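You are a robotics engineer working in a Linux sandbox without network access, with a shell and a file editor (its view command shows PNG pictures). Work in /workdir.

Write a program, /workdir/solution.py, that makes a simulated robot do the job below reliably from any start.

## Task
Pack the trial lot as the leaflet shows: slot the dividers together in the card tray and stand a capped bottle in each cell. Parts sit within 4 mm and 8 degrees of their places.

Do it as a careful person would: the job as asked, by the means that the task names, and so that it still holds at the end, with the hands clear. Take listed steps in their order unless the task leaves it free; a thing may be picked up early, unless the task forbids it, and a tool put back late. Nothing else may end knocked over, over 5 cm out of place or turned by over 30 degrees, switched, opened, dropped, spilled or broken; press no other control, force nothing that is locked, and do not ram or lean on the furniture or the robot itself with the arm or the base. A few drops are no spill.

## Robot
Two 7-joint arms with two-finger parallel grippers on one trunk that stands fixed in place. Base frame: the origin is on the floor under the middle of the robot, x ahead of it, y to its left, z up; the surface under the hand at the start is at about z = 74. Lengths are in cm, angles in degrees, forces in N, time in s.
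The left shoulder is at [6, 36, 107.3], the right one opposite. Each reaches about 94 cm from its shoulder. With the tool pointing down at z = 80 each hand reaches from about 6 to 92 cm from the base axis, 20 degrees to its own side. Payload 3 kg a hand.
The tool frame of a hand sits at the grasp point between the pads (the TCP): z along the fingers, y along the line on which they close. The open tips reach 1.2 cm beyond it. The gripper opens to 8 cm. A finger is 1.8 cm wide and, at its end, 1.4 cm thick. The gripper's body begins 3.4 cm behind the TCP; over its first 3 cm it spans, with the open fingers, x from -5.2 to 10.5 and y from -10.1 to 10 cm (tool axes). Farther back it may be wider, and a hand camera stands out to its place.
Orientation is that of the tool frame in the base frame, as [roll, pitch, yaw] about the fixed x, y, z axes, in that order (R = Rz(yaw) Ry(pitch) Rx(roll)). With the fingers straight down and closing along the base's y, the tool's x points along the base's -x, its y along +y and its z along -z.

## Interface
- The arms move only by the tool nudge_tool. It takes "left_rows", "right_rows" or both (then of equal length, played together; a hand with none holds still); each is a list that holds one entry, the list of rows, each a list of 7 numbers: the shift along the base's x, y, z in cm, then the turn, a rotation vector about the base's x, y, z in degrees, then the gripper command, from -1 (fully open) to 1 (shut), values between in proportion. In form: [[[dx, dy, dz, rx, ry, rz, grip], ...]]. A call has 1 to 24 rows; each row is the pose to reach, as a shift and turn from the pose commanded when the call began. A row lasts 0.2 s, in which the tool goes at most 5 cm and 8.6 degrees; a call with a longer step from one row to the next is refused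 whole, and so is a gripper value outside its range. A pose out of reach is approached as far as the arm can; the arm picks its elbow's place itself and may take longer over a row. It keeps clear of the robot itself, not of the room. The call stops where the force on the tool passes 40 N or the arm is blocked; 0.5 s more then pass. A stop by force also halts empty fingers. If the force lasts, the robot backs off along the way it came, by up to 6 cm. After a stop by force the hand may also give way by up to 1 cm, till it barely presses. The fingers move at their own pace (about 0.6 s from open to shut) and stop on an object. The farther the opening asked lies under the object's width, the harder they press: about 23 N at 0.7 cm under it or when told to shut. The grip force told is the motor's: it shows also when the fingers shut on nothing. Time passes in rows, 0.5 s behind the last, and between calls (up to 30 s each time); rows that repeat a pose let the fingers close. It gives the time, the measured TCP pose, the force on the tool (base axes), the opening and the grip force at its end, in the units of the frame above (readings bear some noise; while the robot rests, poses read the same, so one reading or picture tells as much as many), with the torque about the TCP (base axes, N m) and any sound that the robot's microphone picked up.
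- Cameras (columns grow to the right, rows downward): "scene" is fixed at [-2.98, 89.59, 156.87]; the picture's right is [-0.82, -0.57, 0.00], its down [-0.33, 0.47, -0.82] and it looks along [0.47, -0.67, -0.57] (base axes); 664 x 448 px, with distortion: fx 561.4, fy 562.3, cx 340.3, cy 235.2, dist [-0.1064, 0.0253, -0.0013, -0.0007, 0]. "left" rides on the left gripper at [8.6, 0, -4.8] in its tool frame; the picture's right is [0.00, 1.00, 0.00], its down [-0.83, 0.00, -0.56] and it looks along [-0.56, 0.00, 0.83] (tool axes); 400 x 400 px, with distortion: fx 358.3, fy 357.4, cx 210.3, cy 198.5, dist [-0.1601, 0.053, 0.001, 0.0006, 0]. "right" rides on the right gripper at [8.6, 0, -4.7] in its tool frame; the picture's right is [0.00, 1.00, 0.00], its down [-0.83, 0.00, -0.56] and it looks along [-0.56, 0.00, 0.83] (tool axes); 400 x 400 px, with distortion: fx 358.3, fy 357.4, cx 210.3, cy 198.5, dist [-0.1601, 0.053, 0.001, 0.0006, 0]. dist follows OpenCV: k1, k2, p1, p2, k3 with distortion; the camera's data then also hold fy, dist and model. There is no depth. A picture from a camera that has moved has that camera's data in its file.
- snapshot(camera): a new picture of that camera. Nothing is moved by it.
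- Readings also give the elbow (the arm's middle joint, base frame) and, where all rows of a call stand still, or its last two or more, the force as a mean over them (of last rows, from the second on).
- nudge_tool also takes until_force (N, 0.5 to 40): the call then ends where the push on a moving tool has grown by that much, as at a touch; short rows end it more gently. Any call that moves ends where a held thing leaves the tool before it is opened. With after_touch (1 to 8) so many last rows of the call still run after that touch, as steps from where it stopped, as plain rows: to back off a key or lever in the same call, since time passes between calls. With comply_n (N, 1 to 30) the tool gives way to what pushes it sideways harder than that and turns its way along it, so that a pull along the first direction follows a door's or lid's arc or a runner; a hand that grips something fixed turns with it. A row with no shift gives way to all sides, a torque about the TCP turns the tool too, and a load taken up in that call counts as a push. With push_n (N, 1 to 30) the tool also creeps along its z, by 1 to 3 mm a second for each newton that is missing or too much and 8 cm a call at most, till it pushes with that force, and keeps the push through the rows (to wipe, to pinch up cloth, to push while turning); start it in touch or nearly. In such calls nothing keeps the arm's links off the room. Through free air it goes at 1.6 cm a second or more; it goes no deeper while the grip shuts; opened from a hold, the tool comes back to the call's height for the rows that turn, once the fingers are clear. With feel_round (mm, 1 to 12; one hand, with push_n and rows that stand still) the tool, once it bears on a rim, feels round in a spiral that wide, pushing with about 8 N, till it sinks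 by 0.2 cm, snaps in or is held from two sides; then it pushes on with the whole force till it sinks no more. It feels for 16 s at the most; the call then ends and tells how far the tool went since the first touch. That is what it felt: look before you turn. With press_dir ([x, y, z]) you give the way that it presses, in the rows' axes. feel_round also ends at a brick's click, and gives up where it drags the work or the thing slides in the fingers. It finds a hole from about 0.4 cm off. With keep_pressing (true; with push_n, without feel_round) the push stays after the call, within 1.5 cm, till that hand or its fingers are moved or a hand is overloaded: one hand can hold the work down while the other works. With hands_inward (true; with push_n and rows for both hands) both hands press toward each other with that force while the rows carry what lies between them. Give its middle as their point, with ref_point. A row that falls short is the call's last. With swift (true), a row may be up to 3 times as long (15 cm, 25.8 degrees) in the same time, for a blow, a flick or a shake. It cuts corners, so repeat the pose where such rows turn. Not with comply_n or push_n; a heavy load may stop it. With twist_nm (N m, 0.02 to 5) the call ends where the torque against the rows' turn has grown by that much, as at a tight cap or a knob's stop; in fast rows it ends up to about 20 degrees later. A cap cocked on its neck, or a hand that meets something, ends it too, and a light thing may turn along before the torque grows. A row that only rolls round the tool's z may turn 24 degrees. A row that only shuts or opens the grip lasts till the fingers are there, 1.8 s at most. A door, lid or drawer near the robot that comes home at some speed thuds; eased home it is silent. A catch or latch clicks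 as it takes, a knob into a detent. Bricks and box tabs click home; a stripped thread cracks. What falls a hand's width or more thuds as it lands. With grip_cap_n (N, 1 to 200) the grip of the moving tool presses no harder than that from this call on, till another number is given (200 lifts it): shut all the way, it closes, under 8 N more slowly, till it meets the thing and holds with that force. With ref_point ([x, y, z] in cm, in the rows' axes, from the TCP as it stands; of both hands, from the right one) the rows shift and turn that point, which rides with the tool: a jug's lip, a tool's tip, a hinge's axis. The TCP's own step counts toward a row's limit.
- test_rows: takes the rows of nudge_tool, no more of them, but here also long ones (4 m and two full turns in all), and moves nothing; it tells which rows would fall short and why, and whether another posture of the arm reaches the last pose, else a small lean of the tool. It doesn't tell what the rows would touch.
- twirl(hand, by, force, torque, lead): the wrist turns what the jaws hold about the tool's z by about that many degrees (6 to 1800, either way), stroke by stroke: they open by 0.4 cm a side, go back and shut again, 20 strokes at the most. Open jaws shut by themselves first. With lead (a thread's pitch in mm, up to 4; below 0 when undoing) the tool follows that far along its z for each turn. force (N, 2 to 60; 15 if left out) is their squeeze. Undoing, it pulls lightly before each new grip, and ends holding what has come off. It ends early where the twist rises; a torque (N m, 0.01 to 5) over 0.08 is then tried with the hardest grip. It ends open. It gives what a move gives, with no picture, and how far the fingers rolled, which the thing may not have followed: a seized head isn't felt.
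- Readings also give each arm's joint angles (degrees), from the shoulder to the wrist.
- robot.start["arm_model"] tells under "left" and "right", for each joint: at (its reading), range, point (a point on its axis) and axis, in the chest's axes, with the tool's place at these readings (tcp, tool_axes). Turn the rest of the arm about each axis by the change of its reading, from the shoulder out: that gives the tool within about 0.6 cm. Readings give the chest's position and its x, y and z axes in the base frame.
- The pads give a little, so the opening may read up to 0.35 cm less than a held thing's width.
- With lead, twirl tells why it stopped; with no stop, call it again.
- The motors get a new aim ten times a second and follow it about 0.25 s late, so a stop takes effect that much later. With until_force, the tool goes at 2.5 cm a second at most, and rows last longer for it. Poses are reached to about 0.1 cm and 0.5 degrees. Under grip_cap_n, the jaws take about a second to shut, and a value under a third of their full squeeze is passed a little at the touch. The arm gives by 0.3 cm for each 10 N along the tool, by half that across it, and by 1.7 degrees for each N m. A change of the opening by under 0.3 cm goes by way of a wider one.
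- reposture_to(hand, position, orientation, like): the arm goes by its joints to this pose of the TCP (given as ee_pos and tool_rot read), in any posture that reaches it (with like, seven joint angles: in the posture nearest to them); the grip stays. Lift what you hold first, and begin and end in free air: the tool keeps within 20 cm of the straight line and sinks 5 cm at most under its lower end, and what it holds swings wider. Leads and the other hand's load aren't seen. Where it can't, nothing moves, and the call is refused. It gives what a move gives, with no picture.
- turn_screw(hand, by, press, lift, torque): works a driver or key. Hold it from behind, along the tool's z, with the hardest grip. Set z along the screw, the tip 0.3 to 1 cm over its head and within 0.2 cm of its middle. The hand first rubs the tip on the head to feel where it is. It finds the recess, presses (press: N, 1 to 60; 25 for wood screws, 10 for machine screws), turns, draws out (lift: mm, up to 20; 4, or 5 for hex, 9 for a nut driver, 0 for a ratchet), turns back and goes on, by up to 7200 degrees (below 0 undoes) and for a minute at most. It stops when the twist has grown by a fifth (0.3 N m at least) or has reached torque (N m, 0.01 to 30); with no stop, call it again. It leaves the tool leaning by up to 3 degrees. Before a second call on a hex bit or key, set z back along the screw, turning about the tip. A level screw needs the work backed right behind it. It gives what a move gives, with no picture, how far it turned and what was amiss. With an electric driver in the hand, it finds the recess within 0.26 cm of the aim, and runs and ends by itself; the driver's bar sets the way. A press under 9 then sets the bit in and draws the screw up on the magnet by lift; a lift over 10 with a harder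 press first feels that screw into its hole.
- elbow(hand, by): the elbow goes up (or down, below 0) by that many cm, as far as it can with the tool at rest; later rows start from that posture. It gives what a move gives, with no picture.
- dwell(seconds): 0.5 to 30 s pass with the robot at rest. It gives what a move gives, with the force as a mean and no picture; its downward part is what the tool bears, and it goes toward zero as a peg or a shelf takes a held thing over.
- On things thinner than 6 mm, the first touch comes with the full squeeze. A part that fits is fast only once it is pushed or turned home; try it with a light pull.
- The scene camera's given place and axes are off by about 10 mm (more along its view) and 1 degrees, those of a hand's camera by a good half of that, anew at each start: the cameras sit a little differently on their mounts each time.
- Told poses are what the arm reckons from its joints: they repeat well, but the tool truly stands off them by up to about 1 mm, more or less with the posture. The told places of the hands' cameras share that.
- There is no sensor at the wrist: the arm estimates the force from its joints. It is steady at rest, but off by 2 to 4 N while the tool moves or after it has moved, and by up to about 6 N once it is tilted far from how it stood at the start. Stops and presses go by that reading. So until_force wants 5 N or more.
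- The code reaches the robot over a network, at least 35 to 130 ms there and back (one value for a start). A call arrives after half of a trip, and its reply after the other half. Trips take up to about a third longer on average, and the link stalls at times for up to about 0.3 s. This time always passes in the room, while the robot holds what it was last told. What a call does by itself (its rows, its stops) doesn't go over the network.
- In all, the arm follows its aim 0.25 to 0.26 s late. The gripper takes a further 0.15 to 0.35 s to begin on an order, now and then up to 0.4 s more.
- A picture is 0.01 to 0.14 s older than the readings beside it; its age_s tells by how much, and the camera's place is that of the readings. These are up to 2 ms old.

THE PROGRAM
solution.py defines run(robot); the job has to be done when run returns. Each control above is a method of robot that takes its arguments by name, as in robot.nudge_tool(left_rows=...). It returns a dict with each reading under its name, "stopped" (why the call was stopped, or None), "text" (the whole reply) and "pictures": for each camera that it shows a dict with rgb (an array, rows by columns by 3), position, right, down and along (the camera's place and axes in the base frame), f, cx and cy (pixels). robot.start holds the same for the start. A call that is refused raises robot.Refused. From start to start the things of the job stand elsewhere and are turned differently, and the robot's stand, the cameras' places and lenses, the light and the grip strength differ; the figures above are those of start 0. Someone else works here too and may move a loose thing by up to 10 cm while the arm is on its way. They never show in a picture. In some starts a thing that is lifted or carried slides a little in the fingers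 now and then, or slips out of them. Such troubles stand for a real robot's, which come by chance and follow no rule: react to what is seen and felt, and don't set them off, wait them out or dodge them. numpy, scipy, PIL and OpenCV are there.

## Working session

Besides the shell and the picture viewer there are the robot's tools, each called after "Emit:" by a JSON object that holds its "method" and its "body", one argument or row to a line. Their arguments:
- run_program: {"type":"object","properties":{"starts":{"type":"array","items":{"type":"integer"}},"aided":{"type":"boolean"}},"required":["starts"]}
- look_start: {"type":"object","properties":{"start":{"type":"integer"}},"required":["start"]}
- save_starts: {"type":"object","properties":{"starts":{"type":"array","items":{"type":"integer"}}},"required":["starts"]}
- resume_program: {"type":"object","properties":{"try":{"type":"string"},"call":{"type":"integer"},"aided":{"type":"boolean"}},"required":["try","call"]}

Start 0 reads:
clock: 0.0
left_ee_pos: [52.36, 12.45, 101.07]
left_tool_rot: [-180.0, 0.0, -180.0]
left_wrist_force: [0.0, 0.0, 0.0]
left_ft_torque: [0.0, 0.0, 0.0]
left_opening: 8.0
left_grip_force: 0.1
left_joint angles: [20.6, -0.6, 6.3, 128.7, 0.0, 51.9, 26.9]
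left_elbow: [13.11, 32.41, 138.99]
right_ee_pos: [44.44, -34.32, 107.84]
right_tool_rot: [180.0, 0.0, 180.0]
right_wrist_force: [0.0, 0.0, 0.0]
right_ft_torque: [0.0, 0.0, 0.0]
right_opening: 8.0
right_grip_force: 0.0
right_joint angles: [2.4, -29.2, 0.1, 146.6, 0.1, 62.6, 2.5]
right_elbow: [-2.2, -36.3, 138.88]
chest position: [-0.02, 0.01, 107.31]
chest axes: [[1.0, 0.0, 0.0], [0.0, 1.0, 0.0], [0.0, 0.0, 1.0]]
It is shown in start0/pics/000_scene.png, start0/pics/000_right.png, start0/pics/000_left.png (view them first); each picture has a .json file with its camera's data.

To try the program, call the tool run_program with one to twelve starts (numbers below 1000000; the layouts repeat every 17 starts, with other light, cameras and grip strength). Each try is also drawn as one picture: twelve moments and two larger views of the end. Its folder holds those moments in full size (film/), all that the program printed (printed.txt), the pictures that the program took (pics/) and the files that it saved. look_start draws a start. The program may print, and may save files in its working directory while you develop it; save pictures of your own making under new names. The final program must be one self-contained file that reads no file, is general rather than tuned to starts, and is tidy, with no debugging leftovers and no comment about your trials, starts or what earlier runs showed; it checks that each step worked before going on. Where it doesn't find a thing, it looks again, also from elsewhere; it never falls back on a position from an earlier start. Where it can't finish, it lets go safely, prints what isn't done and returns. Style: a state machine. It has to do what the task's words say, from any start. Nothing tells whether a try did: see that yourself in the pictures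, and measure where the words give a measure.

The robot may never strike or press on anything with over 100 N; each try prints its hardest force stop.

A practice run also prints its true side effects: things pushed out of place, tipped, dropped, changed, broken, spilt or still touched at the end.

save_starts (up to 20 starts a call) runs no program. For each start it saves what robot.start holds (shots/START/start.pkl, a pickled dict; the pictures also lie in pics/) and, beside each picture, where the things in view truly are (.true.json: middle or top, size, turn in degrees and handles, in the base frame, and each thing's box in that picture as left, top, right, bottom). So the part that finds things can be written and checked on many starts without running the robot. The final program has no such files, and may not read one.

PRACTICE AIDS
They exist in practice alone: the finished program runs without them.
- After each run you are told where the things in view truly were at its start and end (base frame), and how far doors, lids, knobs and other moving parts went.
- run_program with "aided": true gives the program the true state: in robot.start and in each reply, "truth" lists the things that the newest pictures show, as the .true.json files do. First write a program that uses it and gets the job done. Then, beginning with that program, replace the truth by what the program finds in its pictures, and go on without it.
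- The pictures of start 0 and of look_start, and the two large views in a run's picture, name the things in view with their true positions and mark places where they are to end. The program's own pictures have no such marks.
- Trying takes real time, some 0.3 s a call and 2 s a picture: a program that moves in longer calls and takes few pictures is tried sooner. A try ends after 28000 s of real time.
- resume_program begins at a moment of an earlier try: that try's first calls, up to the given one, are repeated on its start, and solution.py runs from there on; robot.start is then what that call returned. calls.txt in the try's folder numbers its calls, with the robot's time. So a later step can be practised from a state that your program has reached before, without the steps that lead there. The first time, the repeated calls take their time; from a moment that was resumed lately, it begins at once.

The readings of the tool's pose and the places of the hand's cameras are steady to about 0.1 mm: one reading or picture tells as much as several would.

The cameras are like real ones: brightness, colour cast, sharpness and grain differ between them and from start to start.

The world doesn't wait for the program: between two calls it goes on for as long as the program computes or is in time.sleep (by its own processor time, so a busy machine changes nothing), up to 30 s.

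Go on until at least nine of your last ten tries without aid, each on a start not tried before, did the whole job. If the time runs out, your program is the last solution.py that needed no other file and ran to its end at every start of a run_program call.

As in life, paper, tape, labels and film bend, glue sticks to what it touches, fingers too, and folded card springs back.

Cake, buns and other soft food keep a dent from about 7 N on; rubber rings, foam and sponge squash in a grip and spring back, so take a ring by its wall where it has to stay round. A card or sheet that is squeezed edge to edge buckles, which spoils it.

```bash
cd /workdir; ls -laR . | head -50; nproc; free -g; python3 -c "import cv2, scipy, numpy; print(cv2.__version__, scipy.__version__, numpy.__version__)"
```

```text
.:
total 16
drwxr-xr-x  4 agent agent 4096 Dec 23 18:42 .
drwxr-xr-x 22 root  root  4096 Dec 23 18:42 ..
drwxr-xr-x  2 agent agent 4096 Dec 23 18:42 pics
drwxr-xr-x  3 agent agent 4096 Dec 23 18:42 start0

./pics:
total 8
drwxr-xr-x 2 agent agent 4096 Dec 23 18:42 .
drwxr-xr-x 4 agent agent 4096 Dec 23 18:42 ..

./start0:
total 12
drwxr-xr-x 3 agent agent 4096 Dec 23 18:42 .
drwxr-xr-x 4 agent agent 4096 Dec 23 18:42 ..
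drwxr-xr-x 2 agent agent 4096 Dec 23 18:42 pics

./start0/pics:
total 844
drwxr-xr-x 2 agent agent   4096 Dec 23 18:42 .
drwxr-xr-x 3 agent agent   4096 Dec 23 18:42 ..
-rw-r--r-- 1 agent agent    266 Jan  1  1970 000_left.json
-rw-r--r-- 1 agent agent 194876 Jan  1  1970 000_left.png
-rw-r--r-- 1 agent agent    272 Jan  1  1970 000_right.json
-rw-r--r-- 1 agent agent 259485 Jan  1  1970 000_right.png
-rw-r--r-- 1 agent agent    275 Jan  1  1970 000_scene.json
-rw-r--r-- 1 agent agent 381608 Jan  1  1970 000_scene.png
2
               total        used        free      shared  buff/cache   available
Mem:               3           0           3           0           0           3
Swap:              0           0           0
4.12.0 1.16.1 2.3.5
```

View /workdir/start0/pics/000_scene.png

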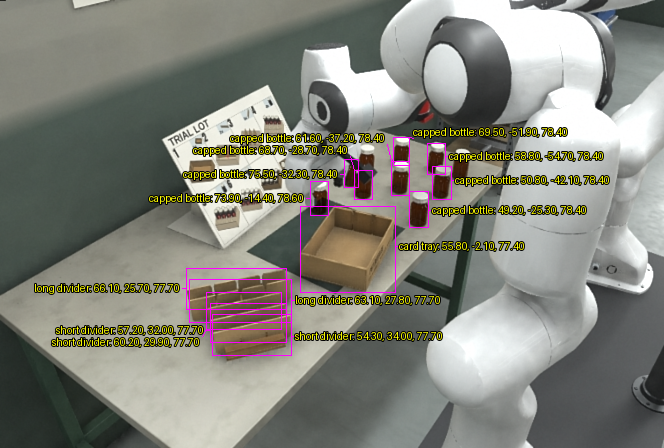

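View /workdir/start0/pics/000_right.png

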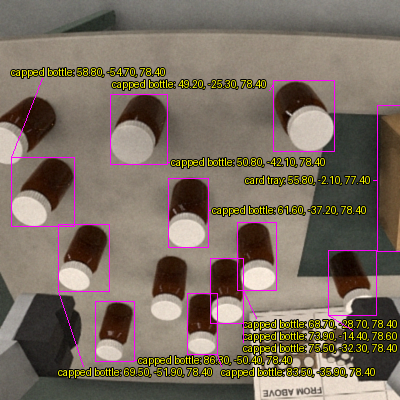

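View /workdir/start0/pics/000_left.png

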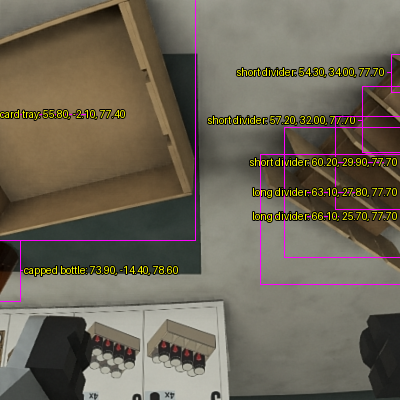

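Emit:
{"method": "save_starts", "body": {
  "starts": [0,1,2,3,4,5,6,7,8,9,10,11,12,13,14,15,16]
}}

```text
shots/0: start.pkl, pics/000_scene.true.json, pics/000_right.true.json, pics/000_left.true.json
shots/1: start.pkl, pics/000_scene.true.json, pics/000_right.true.json, pics/000_left.true.json
shots/2: start.pkl, pics/000_scene.true.json, pics/000_right.true.json, pics/000_left.true.json
shots/3: start.pkl, pics/000_scene.true.json, pics/000_right.true.json, pics/000_left.true.json
shots/4: start.pkl, pics/000_scene.true.json, pics/000_right.true.json, pics/000_left.true.json
shots/5: start.pkl, pics/000_scene.true.json, pics/000_right.true.json, pics/000_left.true.json
shots/6: start.pkl, pics/000_scene.true.json, pics/000_right.true.json, pics/000_left.true.json
shots/7: start.pkl, pics/000_scene.true.json, pics/000_right.true.json, pics/000_left.true.json
shots/8: start.pkl, pics/000_scene.true.json, pics/000_right.true.json, pics/000_left.true.json
shots/9: start.pkl, pics/000_scene.true.json, pics/000_right.true.json, pics/000_left.true.json
shots/10: start.pkl, pics/000_scene.true.json, pics/000_right.true.json, pics/000_left.true.json
shots/11: start.pkl, pics/000_scene.true.json, pics/000_right.true.json, pics/000_left.true.json
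shots/12: start.pkl, pics/000_scene.true.json, pics/000_right.true.json, pics/000_left.true.json
shots/13: start.pkl, pics/000_scene.true.json, pics/000_right.true.json, pics/000_left.true.json
shots/14: start.pkl, pics/000_scene.true.json, pics/000_right.true.json, pics/000_left.true.json
shots/15: start.pkl, pics/000_scene.true.json, pics/000_right.true.json, pics/000_left.true.json
shots/16: start.pkl, pics/000_scene.true.json, pics/000_right.true.json, pics/000_left.true.json
```

```bash
cd /workdir; cat start0/pics/*.json; ls -R shots | head -40
```

```text
{"position": [43.77, 12.45, 105.79], "right": [0.0001, 1.0, 0.0002], "down": [0.8271, -0.0001, 0.5622], "along": [0.5622, 0.0, -0.8271], "f": 358.3, "cx": 210.3, "cy": 198.5, "fy": 357.4, "dist": [-0.1601, 0.053, 0.001, 0.0006, 0], "model": "radial", "age_s": 0.029}{"position": [35.91, -34.38, 112.47], "right": [-0.0003, 1.0, -0.0006], "down": [0.8268, 0.0006, 0.5625], "along": [0.5625, -0.0003, -0.8268], "f": 358.3, "cx": 210.3, "cy": 198.5, "fy": 357.4, "dist": [-0.1601, 0.053, 0.001, 0.0006, 0], "model": "radial", "age_s": 0.033}{"position": [-2.98, 89.59, 156.87], "right": [-0.8189, -0.574, 0.0], "down": [-0.3265, 0.4659, -0.8224], "along": [0.472, -0.6735, -0.5689], "f": 561.4, "cx": 340.3, "cy": 235.2, "fy": 562.3, "dist": [-0.1064, 0.0253, -0.0013, -0.0007, 0], "model": "radial", "age_s": 0.058}shots:
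0
1
10
11
12
13
14
15
16
2
3
4
5
6
7
8
9

shots/0:
pics
start.pkl

shots/0/pics:
000_left.json
000_left.png
000_left.true.json
000_right.json
000_right.png
000_right.true.json
000_scene.json
000_scene.png
000_scene.true.json

shots/1:
pics
start.pkl

shots/1/pics:
000_left.json
```

```bash
cd /workdir; cat shots/0/pics/000_scene.true.json; echo; python3 -c "
import pickle
s=pickle.load(open('shots/0/start.pkl','rb'))
for k,v in s.items():
    if k=='pictures':
        for c,p in v.items(): print(c,{a:(b if a!='rgb' else b.shape) for a,b in p.items()})
    else: print(k,':',v)
"
```

```text
{"time_s": 0.0, "things": [{"name": "card tray", "centre": [55.8, -2.1, 77.4], "size": [22.1, 16.1, 6.4], "yaw": -76.0, "tilt": 0, "foot_top_z": [74.2, 80.6], "box": [300, 206, 395, 292]}, {"name": "short divider", "centre": [54.3, 34.0, 77.7], "size": [15.3, 0.3, 5.8], "yaw": -125.0, "tilt": 0, "foot_top_z": [74.8, 80.6], "box": [212, 314, 291, 355]}, {"name": "short divider", "centre": [57.2, 32.0, 77.7], "size": [15.3, 0.3, 5.8], "yaw": -125.0, "tilt": 0, "foot_top_z": [74.8, 80.6], "box": [210, 303, 286, 342]}, {"name": "short divider", "centre": [60.2, 29.9, 77.7], "size": [15.3, 0.3, 5.8], "yaw": -125.0, "tilt": 0, "foot_top_z": [74.8, 80.6], "box": [206, 292, 281, 329]}, {"name": "long divider", "centre": [63.1, 27.8, 77.7], "size": [21.4, 0.3, 5.8], "yaw": -125.0, "tilt": 0, "foot_top_z": [74.8, 80.6], "box": [189, 279, 291, 322]}, {"name": "long divider", "centre": [66.1, 25.7, 77.7], "size": [21.4, 0.3, 5.8], "yaw": -125.0, "tilt": 0, "foot_top_z": [74.8, 80.6], "box": [186, 268, 286, 309]}, {"name": "capped bottle", "centre": [68.7, -28.7, 78.4], "size": [4.7, 4.7, 8.8], "yaw": -97.0, "tilt": 0, "foot_top_z": [74.0, 82.8], "box": [354, 170, 372, 199]}, {"name": "capped bottle",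 "centre": [49.2, -25.3, 78.4], "size": [4.7, 4.7, 8.8], "yaw": -100.0, "tilt": 0, "foot_top_z": [74.0, 82.8], "box": [409, 191, 428, 227]}, {"name": "capped bottle", "centre": [50.8, -42.1, 78.4], "size": [4.7, 4.7, 8.8], "yaw": -82.0, "tilt": 0, "foot_top_z": [74.0, 82.8], "box": [432, 166, 451, 199]}, {"name": "capped bottle", "centre": [58.8, -54.7, 78.4], "size": [4.7, 4.7, 8.8], "yaw": 163.0, "tilt": 0, "foot_top_z": [74.0, 82.8], "box": [427, 143, 445, 174]}, {"name": "capped bottle", "centre": [61.6, -37.2, 78.4], "size": [4.7, 4.7, 8.8], "yaw": 2.0, "tilt": 0, "foot_top_z": [74.0, 82.8], "box": [391, 161, 409, 195]}, {"name": "capped bottle", "centre": [69.5, -51.9, 78.4], "size": [4.7, 4.7, 8.8], "yaw": 97.0, "tilt": 0, "foot_top_z": [74.0, 82.8], "box": [393, 137, 409, 165]}, {"name": "capped bottle", "centre": [73.9, -14.4, 78.6], "size": [4.7, 4.7, 8.8], "yaw": 38.0, "tilt": 0, "foot_top_z": [74.2, 83.0], "box": [310, 181, 328, 215]}, {"name": "capped bottle", "centre": [86.3, -50.4, 78.4], "size": [4.7, 4.7, 8.8], "yaw": 153.0, "tilt": 0, "foot_top_z": [74.0, 82.8]}, {"name": "capped bottle", "centre": [75.5, -32.3, 78.4], "size": [4.7, 4.7, 8.8], "yaw": -9.0, "tilt": 0, "foot_top_z": [74.0, 82.8], "box": [344, 159, 358, 187]}, {"name": "capped bottle", "centre": [83.5, -35.9, 78.4], "size": [4.7, 4.7, 8.8], "yaw": -80.0, "tilt": 0, "foot_top_z": [74.0, 82.8]}]}
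stopped : None
text : clock: 0.0
left_ee_pos: [52.36, 12.45, 101.07]
left_tool_rot: [-180.0, 0.0, -180.0]
left_wrist_force: [0.0, 0.0, 0.0]
left_ft_torque: [0.0, 0.0, 0.0]
left_opening: 8.0
left_grip_force: 0.1
left_joint angles: [20.6, -0.6, 6.3, 128.7, 0.0, 51.9, 26.9]
left_elbow: [13.11, 32.41, 138.99]
right_ee_pos: [44.44, -34.32, 107.84]
right_tool_rot: [180.0, 0.0, 180.0]
right_wrist_force: [0.0, 0.0, 0.0]
right_ft_torque: [0.0, 0.0, 0.0]
right_opening: 8.0
right_grip_force: 0.0
right_joint angles: [2.4, -29.2, 0.1, 146.6, 0.1, 62.6, 2.5]
right_elbow: [-2.2, -36.3, 138.88]
chest position: [-0.02, 0.01, 107.31]
chest axes: [[1.0, 0.0, 0.0], [0.0, 1.0, 0.0], [0.0, 0.0, 1.0]]
clock : 0.0
left_ee_pos : [52.36, 12.45, 101.07]
left_tool_rot : [-180.0, 0.0, -180.0]
left_wrist_force : [0.0, 0.0, 0.0]
left_ft_torque : [0.0, 0.0, 0.0]
left_opening : 8.0
left_grip_force : 0.1
left_joint angles : [20.6, -0.6, 6.3, 128.7, 0.0, 51.9, 26.9]
left_elbow : [13.11, 32.41, 138.99]
right_ee_pos : [44.44, -34.32, 107.84]
right_tool_rot : [180.0, 0.0, 180.0]
right_wrist_force : [0.0, 0.0, 0.0]
right_ft_torque : [0.0, 0.0, 0.0]
right_opening : 8.0
right_grip_force : 0.0
right_joint angles : [2.4, -29.2, 0.1, 146.6, 0.1, 62.6, 2.5]
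right_elbow : [-2.2, -36.3, 138.88]
chest position : [-0.02, 0.01, 107.31]
chest axes : [[1.0, 0.0, 0.0], [0.0, 1.0, 0.0], [0.0, 0.0, 1.0]]
scene {'position': array([ -2.98,  89.59, 156.87]), 'right': array([-0.8189, -0.574 ,  0.    ]), 'down': array([-0.3265,  0.4659, -0.8224]), 'along': array([ 0.472 , -0.6735, -0.5689]), 'f': 561.4, 'cx': 340.3, 'cy': 235.2, 'fy': 562.3, 'dist': array([-0.1064,  0.0253, -0.0013, -0.0007,  0.    ]), 'model': 'radial', 'age_s': 0.058, 'rgb': (448, 664, 3)}
right {'position': array([ 35.91, -34.38, 112.47]), 'right': array([-3.e-04,  1.e+00, -6.e-04]), 'down': array([8.268e-01, 6.000e-04, 5.625e-01]), 'along': array([ 5.625e-01, -3.000e-04, -8.268e-01]), 'f': 358.3, 'cx': 210.3, 'cy': 198.5, 'fy': 357.4, 'dist': array([-0.1601,  0.053 ,  0.001 ,  0.0006,  0.    ]), 'model': 'radial', 'age_s': 0.033, 'rgb': (400, 400, 3)}
left {'position': array([ 43.77,  12.45, 105.79]), 'right': array([1.e-04, 1.e+00, 2.e-04]), 'down': array([ 8.271e-01, -1.000e-04,  5.622e-01]), 'along': array([ 0.5622,  0.    , -0.8271]), 'f': 358.3, 'cx': 210.3, 'cy': 198.5, 'fy': 357.4, 'dist': array([-0.1601,  0.053 ,  0.001 ,  0.0006,  0.    ]), 'model': 'radial', 'age_s': 0.029, 'rgb': (400, 400, 3)}
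arm_model : {'left': {'at': [20.62, -0.59, 6.31, 128.71, 0.05, 51.91, 26.86], 'range': [[-164.0, 164.0], [-99.0, 99.0], [-164.0, 164.0], [6.0, 174.0], [-164.0, 164.0], [-33.0, 179.0], [-209.0, 119.0]], 'point': [[6.0, 36.0, 0.0], [6.0, 36.0, 0.0], [5.7, 36.11, 31.6], [13.05, 32.38, 31.68], [44.53, 16.41, 14.47], [44.53, 16.41, 14.47], [52.38, 12.43, 3.76]], 'axis': [[0.0, 0.0, -1.0], [0.3522, 0.9359, 0.0], [0.0096, -0.0036, -0.9999], [0.4529, 0.8915, 0.0011], [-0.7017, 0.3557, 0.6173], [0.4525, 0.8918, 0.0005], [0.0003, -0.0007, 1.0]], 'slides': [False, False, False, False, False, False, False], 'tcp': [52.38, 12.44, -6.24], 'tool_axes': [[-1.0, 0.0008, 0.0003], [0.0008, 1.0, 0.0007], [-0.0003, 0.0007, -1.0]]}, 'right': {'at': [2.38, -29.19, 0.1, 146.61, 0.05, 62.55, 2.46], 'range': [[-164.0, 164.0], [-99.0, 99.0], [-164.0, 164.0], [6.0, 174.0], [-164.0, 164.0], [-33.0, 179.0], [-209.0, 119.0]], 'point': [[6.0, -36.0, 0.0], [6.0, -36.0, 0.0], [-9.4, -36.64, 27.59], [-2.2, -36.33, 31.61], [35.65, -34.7, 21.25], [35.65, -34.7, 21.25], [44.45, -34.33, 10.55]], 'axis': [[0.0, 0.0, 1.0], [-0.0415, 0.9991, 0.0], [-0.4872, -0.0202, 0.873], [-0.0431, 0.9991, -0.0009], [0.8868, 0.0378, -0.4606], [-0.0427, 0.9991, -0.0001], [0.0004, -0.0001, -1.0]], 'slides': [False, False, False, False, False, False, False], 'tcp': [44.45, -34.33, 0.55], 'tool_axes': [[-1.0, 0.0003, -0.0004], [0.0003, 1.0, -0.0001], [0.0004, -0.0001, -1.0]]}}
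```

```bash
cd /workdir; mkdir -p tmp; python3 -c "
import cv2
im=cv2.imread('shots/0/pics/000_scene.png')
cv2.imwrite('tmp/a.png',cv2.resize(im[70:380,140:500],None,fx=4,fy=4,interpolation=cv2.INTER_CUBIC))
"
```

```text
(no output)
```

View /workdir/tmp/a.png

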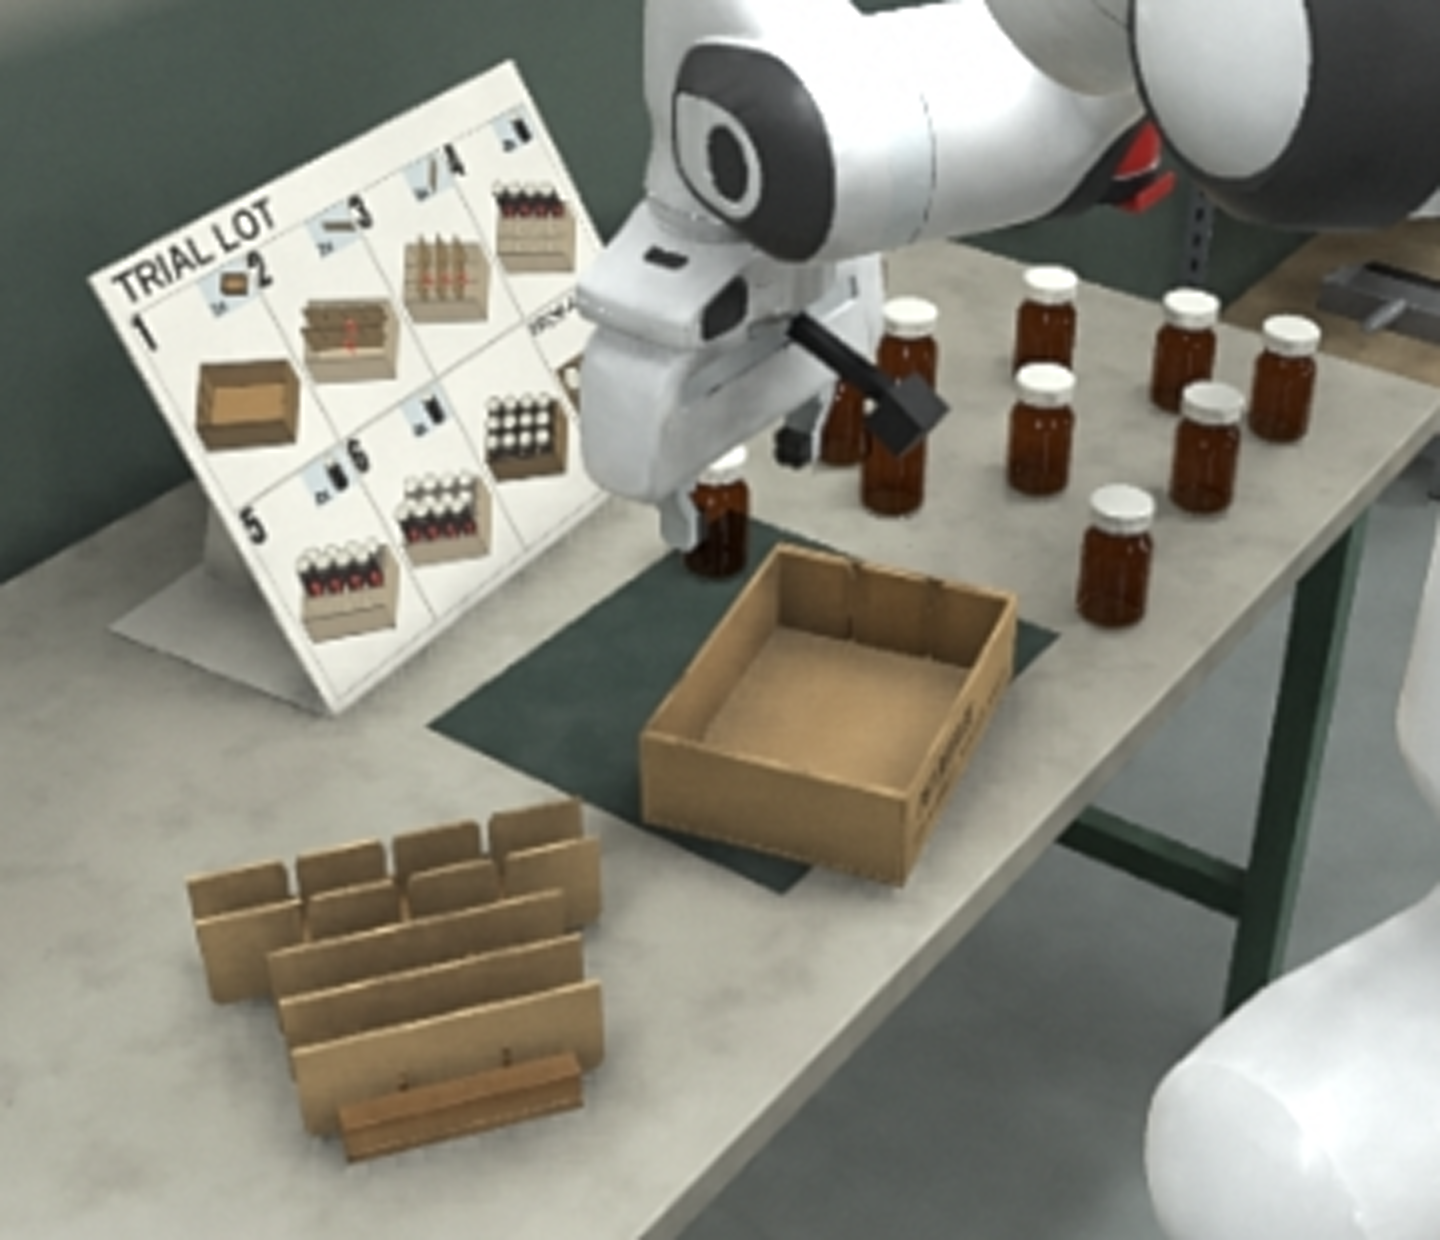

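```bash
cd /workdir; python3 -c "
import cv2,numpy as np
for g in range(3):
  ims=[]
  for s in range(g*6,min(17,g*6+6)):
    im=cv2.imread(f'shots/{s}/pics/000_scene.png'); cv2.putText(im,str(s),(10,30),0,1,(0,255,255),2); ims.append(im)
  while len(ims)<6: ims.append(np.zeros_like(ims[0]))
  cv2.imwrite(f'tmp/m{g}.png',np.vstack([np.hstack(ims[:3]),np.hstack(ims[3:])]))
"
python3 - <<'E'
import json,pickle
for s in range(17):
    th={}
    for c in ['scene','left','right']:
        for t in json.load(open(f'/workdir/shots/{s}/pics/000_{c}.true.json'))['things']:
            th[(t['name'],tuple(t['centre']))]=t
    st=pickle.load(open(f'/workdir/shots/{s}/start.pkl','rb'))
    print('==',s,st['left_ee_pos'],st['left_tool_rot'],st['right_ee_pos'],st['right_tool_rot'],st['chest position'])
    for k,t in sorted(th.items()):
        if 'capped' not in t['name']: print('  ',t['name'],t['centre'],t['size'],t['yaw'],t['foot_top_z'])
    b=[t for k,t in sorted(th.items()) if 'capped' in t['name']]
    print('  ',len(b),set(tuple(t['size']) for t in b),[tuple(t['centre'][:2]) for t in b])
E
```

```text
== 0 [52.36, 12.45, 101.07] [-180.0, 0.0, -180.0] [44.44, -34.32, 107.84] [180.0, 0.0, 180.0] [-0.02, 0.01, 107.31]
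   card tray [55.8, -2.1, 77.4] [22.1, 16.1, 6.4] -76.0 [74.2, 80.6]
   long divider [63.1, 27.8, 77.7] [21.4, 0.3, 5.8] -125.0 [74.8, 80.6]
   long divider [66.1, 25.7, 77.7] [21.4, 0.3, 5.8] -125.0 [74.8, 80.6]
   short divider [54.3, 34.0, 77.7] [15.3, 0.3, 5.8] -125.0 [74.8, 80.6]
   short divider [57.2, 32.0, 77.7] [15.3, 0.3, 5.8] -125.0 [74.8, 80.6]
   short divider [60.2, 29.9, 77.7] [15.3, 0.3, 5.8] -125.0 [74.8, 80.6]
   10 {(4.7, 4.7, 8.8)} [(49.2, -25.3), (50.8, -42.1), (58.8, -54.7), (61.6, -37.2), (68.7, -28.7), (69.5, -51.9), (73.9, -14.4), (75.5, -32.3), (83.5, -35.9), (86.3, -50.4)]
== 1 [62.54, 21.56, 109.93] [-180.0, 0.0, -180.0] [56.14, -27.14, 100.29] [-180.0, 0.0, -180.0] [0.02, 0.0, 107.3]
   card tray [62.9, 11.4, 77.4] [22.1, 16.1, 6.4] -90.0 [74.2, 80.6]
   long divider [61.5, 39.5, 77.7] [21.4, 0.3, 5.8] -80.0 [74.8, 80.6]
   long divider [65.0, 40.1, 77.7] [21.4, 0.3, 5.8] -80.0 [74.8, 80.6]
   short divider [50.8, 37.6, 77.7] [15.3, 0.3, 5.8] -80.0 [74.8, 80.6]
   short divider [54.4, 38.3, 77.7] [15.3, 0.3, 5.8] -80.0 [74.8, 80.6]
   short divider [57.9, 38.9, 77.7] [15.3, 0.3, 5.8] -80.0 [74.8, 80.6]
   10 {(4.7, 4.7, 8.8)} [(47.5, -3.9), (48.5, 18.2), (51.3, -35.1), (53.2, -15.5), (61.7, -12.3), (65.2, -25.8), (68.4, -37.4), (73.1, -23.3), (80.5, 4.7), (85.7, -23.8)]
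== 2 [51.15, 17.41, 108.59] [-180.0, 0.0, -180.0] [54.15, -29.15, 107.81] [-180.0, 0.0, -180.0] [-0.0, 0.0, 107.29]
   card tray [80.8, 5.2, 77.4] [22.1, 16.1, 6.4] -89.0 [74.2, 80.6]
   long divider [74.5, 32.4, 77.7] [21.4, 0.3, 5.8] -82.0 [74.8, 80.6]
   long divider [78.0, 32.9, 77.7] [21.4, 0.3, 5.8] -82.0 [74.8, 80.6]
   short divider [63.8, 30.9, 77.7] [15.3, 0.3, 5.8] -82.0 [74.8, 80.6]
   short divider [67.3, 31.4, 77.7] [15.3, 0.3, 5.8] -82.0 [74.8, 80.6]
   short divider [70.9, 31.9, 77.7] [15.3, 0.3, 5.8] -82.0 [74.8, 80.6]
   10 {(4.7, 4.7, 8.8)} [(52.4, -11.1), (54.1, -39.1), (63.9, -7.1), (64.2, 5.3), (65.0, -48.4), (67.4, -39.8), (73.3, -22.8), (74.7, -30.5), (83.4, -38.4), (86.4, -15.4)]
== 3 [58.82, 22.27, 101.57] [180.0, 0.0, -180.0] [61.14, -27.54, 101.84] [-180.0, 0.0, -180.0] [-0.01, -0.0, 107.29]
   card tray [78.4, 2.6, 77.4] [22.1, 16.1, 6.4] -178.0 [74.2, 80.6]
   long divider [80.4, 23.9, 77.7] [21.4, 0.3, 5.8] -88.0 [74.8, 80.6]
   long divider [84.0, 24.0, 77.7] [21.4, 0.3, 5.8] -88.0 [74.8, 80.6]
   short divider [69.6, 23.5, 77.7] [15.3, 0.3, 5.8] -88.0 [74.8, 80.6]
   short divider [73.2, 23.6, 77.7] [15.3, 0.3, 5.8] -88.0 [74.8, 80.6]
   short divider [76.8, 23.7, 77.7] [15.3, 0.3, 5.8] -88.0 [74.8, 80.6]
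   10 {(4.7, 4.7, 8.8)} [(52.8, -55.9), (55.9, -29.4), (56.9, 7.5), (59.4, -9.6), (60.9, -21.7), (69.2, -39.1), (73.9, -23.2), (74.0, -12.5), (80.7, -31.9), (90.3, -47.6)]
== 4 [58.94, 15.88, 107.56] [180.0, -0.1, -180.0] [59.35, -32.6, 103.7] [180.0, 0.0, 180.0] [-0.01, -0.02, 107.3]
   card tray [51.7, 0.5, 77.4] [22.1, 16.1, 6.4] -120.0 [74.2, 80.6]
   long divider [44.9, 29.7, 77.7] [21.4, 0.3, 5.8] -83.0 [74.8, 80.6]
   long divider [48.5, 30.1, 77.7] [21.4, 0.3, 5.8] -83.0 [74.8, 80.6]
   short divider [34.2, 28.3, 77.7] [15.3, 0.3, 5.8] -83.0 [74.8, 80.6]
   short divider [37.8, 28.8, 77.7] [15.3, 0.3, 5.8] -83.0 [74.8, 80.6]
   short divider [41.3, 29.2, 77.7] [15.3, 0.3, 5.8] -83.0 [74.8, 80.6]
   10 {(4.7, 4.7, 8.8)} [(32.0, -12.5), (33.8, -35.2), (34.2, -25.9), (35.2, -44.0), (43.9, -25.2), (53.8, -18.4), (54.9, -40.0), (62.4, -32.1), (63.9, -47.3), (81.3, -32.8)]
== 5 [51.06, 25.26, 105.74] [179.9, -0.1, 179.9] [60.01, -19.84, 103.03] [180.0, 0.0, -180.0] [0.01, 0.01, 107.31]
   card tray [58.9, 5.7, 77.4] [22.1, 16.1, 6.4] -95.0 [74.2, 80.6]
   long divider [70.6, 38.2, 77.7] [21.4, 0.3, 5.8] -61.0 [74.8, 80.6]
   long divider [73.7, 39.9, 77.7] [21.4, 0.3, 5.8] -61.0 [74.8, 80.6]
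   short divider [61.1, 32.9, 77.7] [15.3, 0.3, 5.8] -61.0 [74.8, 80.6]
   short divider [64.3, 34.6, 77.7] [15.3, 0.3, 5.8] -61.0 [74.8, 80.6]
   short divider [67.4, 36.4, 77.7] [15.3, 0.3, 5.8] -61.0 [74.8, 80.6]
   10 {(4.7, 4.7, 8.8)} [(40.7, 1.3), (42.1, -8.5), (44.3, -25.2), (48.7, -46.7), (48.9, -36.8), (49.7, -16.7), (57.6, -33.9), (66.6, -28.3), (73.7, 5.5), (86.4, -30.3)]
== 6 [53.94, 22.06, 99.84] [-180.0, 0.0, 180.0] [51.62, -21.54, 101.78] [-180.0, 0.0, 180.0] [0.0, -0.02, 107.3]
   card tray [47.8, 17.7, 77.4] [22.1, 16.1, 6.4] 172.0 [74.2, 80.6]
   long divider [64.6, 43.2, 77.7] [21.4, 0.3, 5.8] -86.0 [74.8, 80.6]
   long divider [68.2, 43.5, 77.7] [21.4, 0.3, 5.8] -86.0 [74.8, 80.6]
   short divider [53.9, 42.4, 77.7] [15.3, 0.3, 5.8] -86.0 [74.8, 80.6]
   short divider [57.4, 42.7, 77.7] [15.3, 0.3, 5.8] -86.0 [74.8, 80.6]
   short divider [61.0, 43.0, 77.7] [15.3, 0.3, 5.8] -86.0 [74.8, 80.6]
   10 {(4.7, 4.7, 8.8)} [(36.6, 0.9), (40.6, -23.7), (40.7, -32.1), (45.9, -11.8), (47.3, -22.0), (49.4, -35.5), (56.2, -24.8), (57.8, -37.9), (62.5, -14.1), (72.3, 6.5)]
== 7 [58.53, 21.33, 106.25] [180.0, 0.0, 180.0] [55.51, -32.64, 105.1] [180.0, 0.0, 179.8] [0.0, 0.01, 107.27]
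   card tray [57.0, 3.4, 77.4] [22.1, 16.1, 6.4] 91.0 [74.2, 80.6]
   long divider [54.0, 29.6, 77.7] [21.4, 0.3, 5.8] -65.0 [74.8, 80.6]
   long divider [57.3, 31.1, 77.7] [21.4, 0.3, 5.8] -65.0 [74.8, 80.6]
   short divider [44.2, 25.1, 77.7] [15.3, 0.3, 5.8] -65.0 [74.8, 80.6]
   short divider [47.5, 26.6, 77.7] [15.3, 0.3, 5.8] -65.0 [74.8, 80.6]
   short divider [50.7, 28.1, 77.7] [15.3, 0.3, 5.8] -65.0 [74.8, 80.6]
   10 {(4.7, 4.7, 8.8)} [(38.0, 6.9), (40.0, -35.8), (41.2, -23.0), (41.6, -6.8), (46.0, -47.1), (48.0, -21.1), (50.0, -31.2), (56.0, -19.4), (61.4, -39.1), (70.2, -20.4)]
== 8 [61.48, 24.27, 104.15] [180.0, 0.0, -180.0] [65.53, -23.42, 103.63] [-180.0, 0.0, -180.0] [-0.01, -0.02, 107.3]
   card tray [60.8, 9.5, 77.4] [22.1, 16.1, 6.4] -113.0 [74.2, 80.6]
   long divider [57.5, 37.7, 77.7] [21.4, 0.3, 5.8] -57.0 [74.8, 80.6]
   long divider [60.5, 39.7, 77.7] [21.4, 0.3, 5.8] -57.0 [74.8, 80.6]
   short divider [51.5, 33.8, 77.7] [15.3, 0.3, 5.8] -57.0 [74.8, 80.6]
   short divider [54.5, 35.8, 77.7] [15.3, 0.3, 5.8] -57.0 [74.8, 80.6]
   11 {(4.7, 4.7, 8.8)} [(40.2, 11.8), (42.4, -44.8), (45.3, -30.4), (48.9, -16.4), (51.9, -40.9), (56.7, -10.1), (59.7, -20.2), (61.9, -28.1), (69.3, -28.2), (70.7, -39.4), (76.9, -13.3)]
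== 9 [49.64, 19.51, 109.45] [180.0, 0.1, -180.0] [54.65, -25.76, 110.04] [-180.0, 0.0, -180.0] [-0.01, -0.0, 107.28]
   card tray [57.1, 11.6, 77.4] [22.1, 16.1, 6.4] 89.0 [74.2, 80.6]
   long divider [69.2, 43.2, 77.7] [21.4, 0.3, 5.8] -94.0 [74.8, 80.6]
   long divider [72.8, 42.9, 77.7] [21.4, 0.3, 5.8] -94.0 [74.8, 80.6]
   short divider [58.4, 43.9, 77.7] [15.3, 0.3, 5.8] -94.0 [74.8, 80.6]
   short divider [62.0, 43.6, 77.7] [15.3, 0.3, 5.8] -94.0 [74.8, 80.6]
   short divider [65.6, 43.4, 77.7] [15.3, 0.3, 5.8] -94.0 [74.8, 80.6]
   10 {(4.7, 4.7, 8.8)} [(42.1, -9.1), (42.3, -17.2), (43.4, 10.2), (50.8, -34.8), (51.0, -16.8), (67.3, -33.7), (71.5, -21.1), (75.6, 19.0), (78.6, -7.9), (81.1, -26.6)]
== 10 [52.57, 17.03, 107.46] [-180.0, 0.0, -180.0] [59.44, -24.57, 109.24] [-180.0, 0.0, 179.9] [-0.0, -0.02, 107.3]
   card tray [63.0, 6.4, 77.4] [22.1, 16.1, 6.4] 93.0 [74.2, 80.6]
   long divider [57.1, 35.7, 77.7] [21.4, 0.3, 5.8] -63.0 [74.8, 80.6]
   long divider [60.4, 37.3, 77.7] [21.4, 0.3, 5.8] -63.0 [74.8, 80.6]
   short divider [47.5, 30.8, 77.7] [15.3, 0.3, 5.8] -63.0 [74.8, 80.6]
   short divider [50.7, 32.4, 77.7] [15.3, 0.3, 5.8] -63.0 [74.8, 80.6]
   short divider [53.9, 34.1, 77.7] [15.3, 0.3, 5.8] -63.0 [74.8, 80.6]
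   10 {(4.7, 4.7, 8.8)} [(40.1, 14.3), (44.9, -13.2), (45.6, -23.2), (48.7, -0.2), (54.7, -13.1), (55.0, -23.8), (64.1, -29.9), (65.1, -19.2), (77.1, -4.1), (89.0, -18.4)]
== 11 [49.47, 20.34, 102.0] [-180.0, -0.1, 179.9] [65.55, -17.32, 100.54] [180.0, 0.0, -180.0] [-0.0, -0.01, 107.31]
   card tray [59.8, 17.2, 77.4] [22.1, 16.1, 6.4] 15.0 [74.2, 80.6]
   long divider [63.3, 40.3, 77.7] [21.4, 0.3, 5.8] -126.0 [74.8, 80.6]
   long divider [66.2, 38.2, 77.7] [21.4, 0.3, 5.8] -126.0 [74.8, 80.6]
   short divider [54.6, 46.7, 77.7] [15.3, 0.3, 5.8] -126.0 [74.8, 80.6]
   short divider [57.5, 44.6, 77.7] [15.3, 0.3, 5.8] -126.0 [74.8, 80.6]
   short divider [60.4, 42.5, 77.7] [15.3, 0.3, 5.8] -126.0 [74.8, 80.6]
   10 {(4.7, 4.7, 8.8)} [(44.7, -15.0), (47.1, -4.3), (48.8, -35.7), (58.8, -1.6), (60.0, -37.3), (62.4, -23.3), (67.2, -5.2), (77.4, -15.0), (79.9, 1.0), (85.6, -21.1)]
== 12 [59.85, 15.02, 109.99] [180.0, 0.0, -180.0] [61.11, -33.13, 109.51] [180.0, 0.0, 180.0] [-0.01, 0.0, 107.31]
   card tray [60.2, 6.9, 77.4] [22.1, 16.1, 6.4] -177.0 [74.2, 80.6]
   long divider [67.9, 35.7, 77.7] [21.4, 0.3, 5.8] -74.0 [74.8, 80.6]
   long divider [71.4, 36.7, 77.7] [21.4, 0.3, 5.8] -74.0 [74.8, 80.6]
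   short divider [57.5, 32.8, 77.7] [15.3, 0.3, 5.8] -74.0 [74.8, 80.6]
   short divider [61.0, 33.8, 77.7] [15.3, 0.3, 5.8] -74.0 [74.8, 80.6]
   short divider [64.5, 34.8, 77.7] [15.3, 0.3, 5.8] -74.0 [74.8, 80.6]
   10 {(4.7, 4.7, 8.8)} [(40.1, -23.0), (42.7, -45.7), (49.1, -15.7), (51.4, -27.6), (53.5, -41.4), (58.2, -15.9), (61.9, -38.3), (67.6, -23.7), (76.3, -27.5), (86.1, -18.5)]
== 13 [51.89, 19.55, 108.93] [180.0, 0.0, -180.0] [61.07, -32.2, 99.78] [-180.0, 0.0, -180.0] [-0.0, -0.01, 107.3]
   card tray [45.0, -3.3, 77.4] [22.1, 16.1, 6.4] -7.0 [74.2, 80.6]
   long divider [52.1, 29.7, 77.7] [21.4, 0.3, 5.8] -70.0 [74.8, 80.6]
   long divider [55.4, 31.0, 77.7] [21.4, 0.3, 5.8] -70.0 [74.8, 80.6]
   short divider [41.9, 26.0, 77.7] [15.3, 0.3, 5.8] -70.0 [74.8, 80.6]
   short divider [45.3, 27.2, 77.7] [15.3, 0.3, 5.8] -70.0 [74.8, 80.6]
   short divider [48.7, 28.5, 77.7] [15.3, 0.3, 5.8] -70.0 [74.8, 80.6]
   10 {(4.7, 4.7, 8.8)} [(33.2, -25.4), (36.7, -34.5), (43.5, -17.7), (52.6, -17.5), (54.1, -45.3), (54.7, -33.4), (65.8, 3.7), (66.9, -46.0), (68.3, -5.3), (70.4, -29.2)]
== 14 [60.89, 13.87, 105.19] [180.0, 0.0, -180.0] [53.72, -36.0, 103.33] [-180.0, 0.0, 180.0] [-0.01, -0.01, 107.29]
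   card tray [58.9, -2.7, 77.4] [22.1, 16.1, 6.4] -97.0 [74.2, 80.6]
   long divider [54.2, 31.4, 77.7] [21.4, 0.3, 5.8] -54.0 [74.8, 80.6]
   long divider [57.1, 33.5, 77.7] [21.4, 0.3, 5.8] -54.0 [74.8, 80.6]
   short divider [45.4, 25.2, 77.7] [15.3, 0.3, 5.8] -54.0 [74.8, 80.6]
   short divider [48.4, 27.3, 77.7] [15.3, 0.3, 5.8] -54.0 [74.8, 80.6]
   short divider [51.3, 29.4, 77.7] [15.3, 0.3, 5.8] -54.0 [74.8, 80.6]
   10 {(4.7, 4.7, 8.8)} [(40.2, -11.0), (43.3, -19.6), (45.0, -36.1), (45.8, -53.7), (53.8, -28.7), (56.6, -37.4), (62.2, -26.8), (73.2, -54.3), (75.9, -0.7), (76.2, -8.7)]
== 15 [60.93, 10.17, 109.06] [180.0, 0.0, -180.0] [56.96, -37.45, 100.8] [-180.0, 0.0, 180.0] [0.0, -0.0, 107.3]
   card tray [64.0, -10.0, 77.4] [22.1, 16.1, 6.4] -90.0 [74.2, 80.6]
   long divider [59.6, 24.2, 77.7] [21.4, 0.3, 5.8] -92.0 [74.8, 80.6]
   long divider [63.2, 24.1, 77.7] [21.4, 0.3, 5.8] -92.0 [74.8, 80.6]
   short divider [48.8, 24.6, 77.7] [15.3, 0.3, 5.8] -92.0 [74.8, 80.6]
   short divider [52.4, 24.5, 77.7] [15.3, 0.3, 5.8] -92.0 [74.8, 80.6]
   short divider [56.0, 24.3, 77.7] [15.3, 0.3, 5.8] -92.0 [74.8, 80.6]
   10 {(4.7, 4.7, 8.8)} [(46.2, -32.5), (49.4, -44.6), (50.7, -9.9), (51.1, -23.7), (53.6, -30.9), (60.6, -36.9), (65.9, -60.6), (67.4, -29.1), (79.0, 0.8), (87.5, -34.9)]
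== 16 [54.5, 21.56, 101.29] [180.0, 0.0, 180.0] [47.52, -23.83, 106.83] [180.0, -0.1, 179.9] [0.02, -0.01, 107.31]
   card tray [59.4, 10.9, 77.4] [22.1, 16.1, 6.4] -13.0 [74.2, 80.6]
   long divider [59.7, 41.1, 77.7] [21.4, 0.3, 5.8] -75.0 [74.8, 80.6]
   long divider [63.1, 42.0, 77.7] [21.4, 0.3, 5.8] -75.0 [74.8, 80.6]
   short divider [49.2, 38.3, 77.7] [15.3, 0.3, 5.8] -75.0 [74.8, 80.6]
   short divider [52.7, 39.2, 77.7] [15.3, 0.3, 5.8] -75.0 [74.8, 80.6]
   short divider [56.2, 40.2, 77.7] [15.3, 0.3, 5.8] -75.0 [74.8, 80.6]
   10 {(4.7, 4.7, 8.8)} [(39.0, 7.0), (42.8, -40.1), (43.4, -16.5), (43.8, -25.4), (56.2, -9.6), (57.8, -19.7), (58.8, -28.4), (67.4, -15.6), (70.3, -34.1), (78.0, -31.2)]
```

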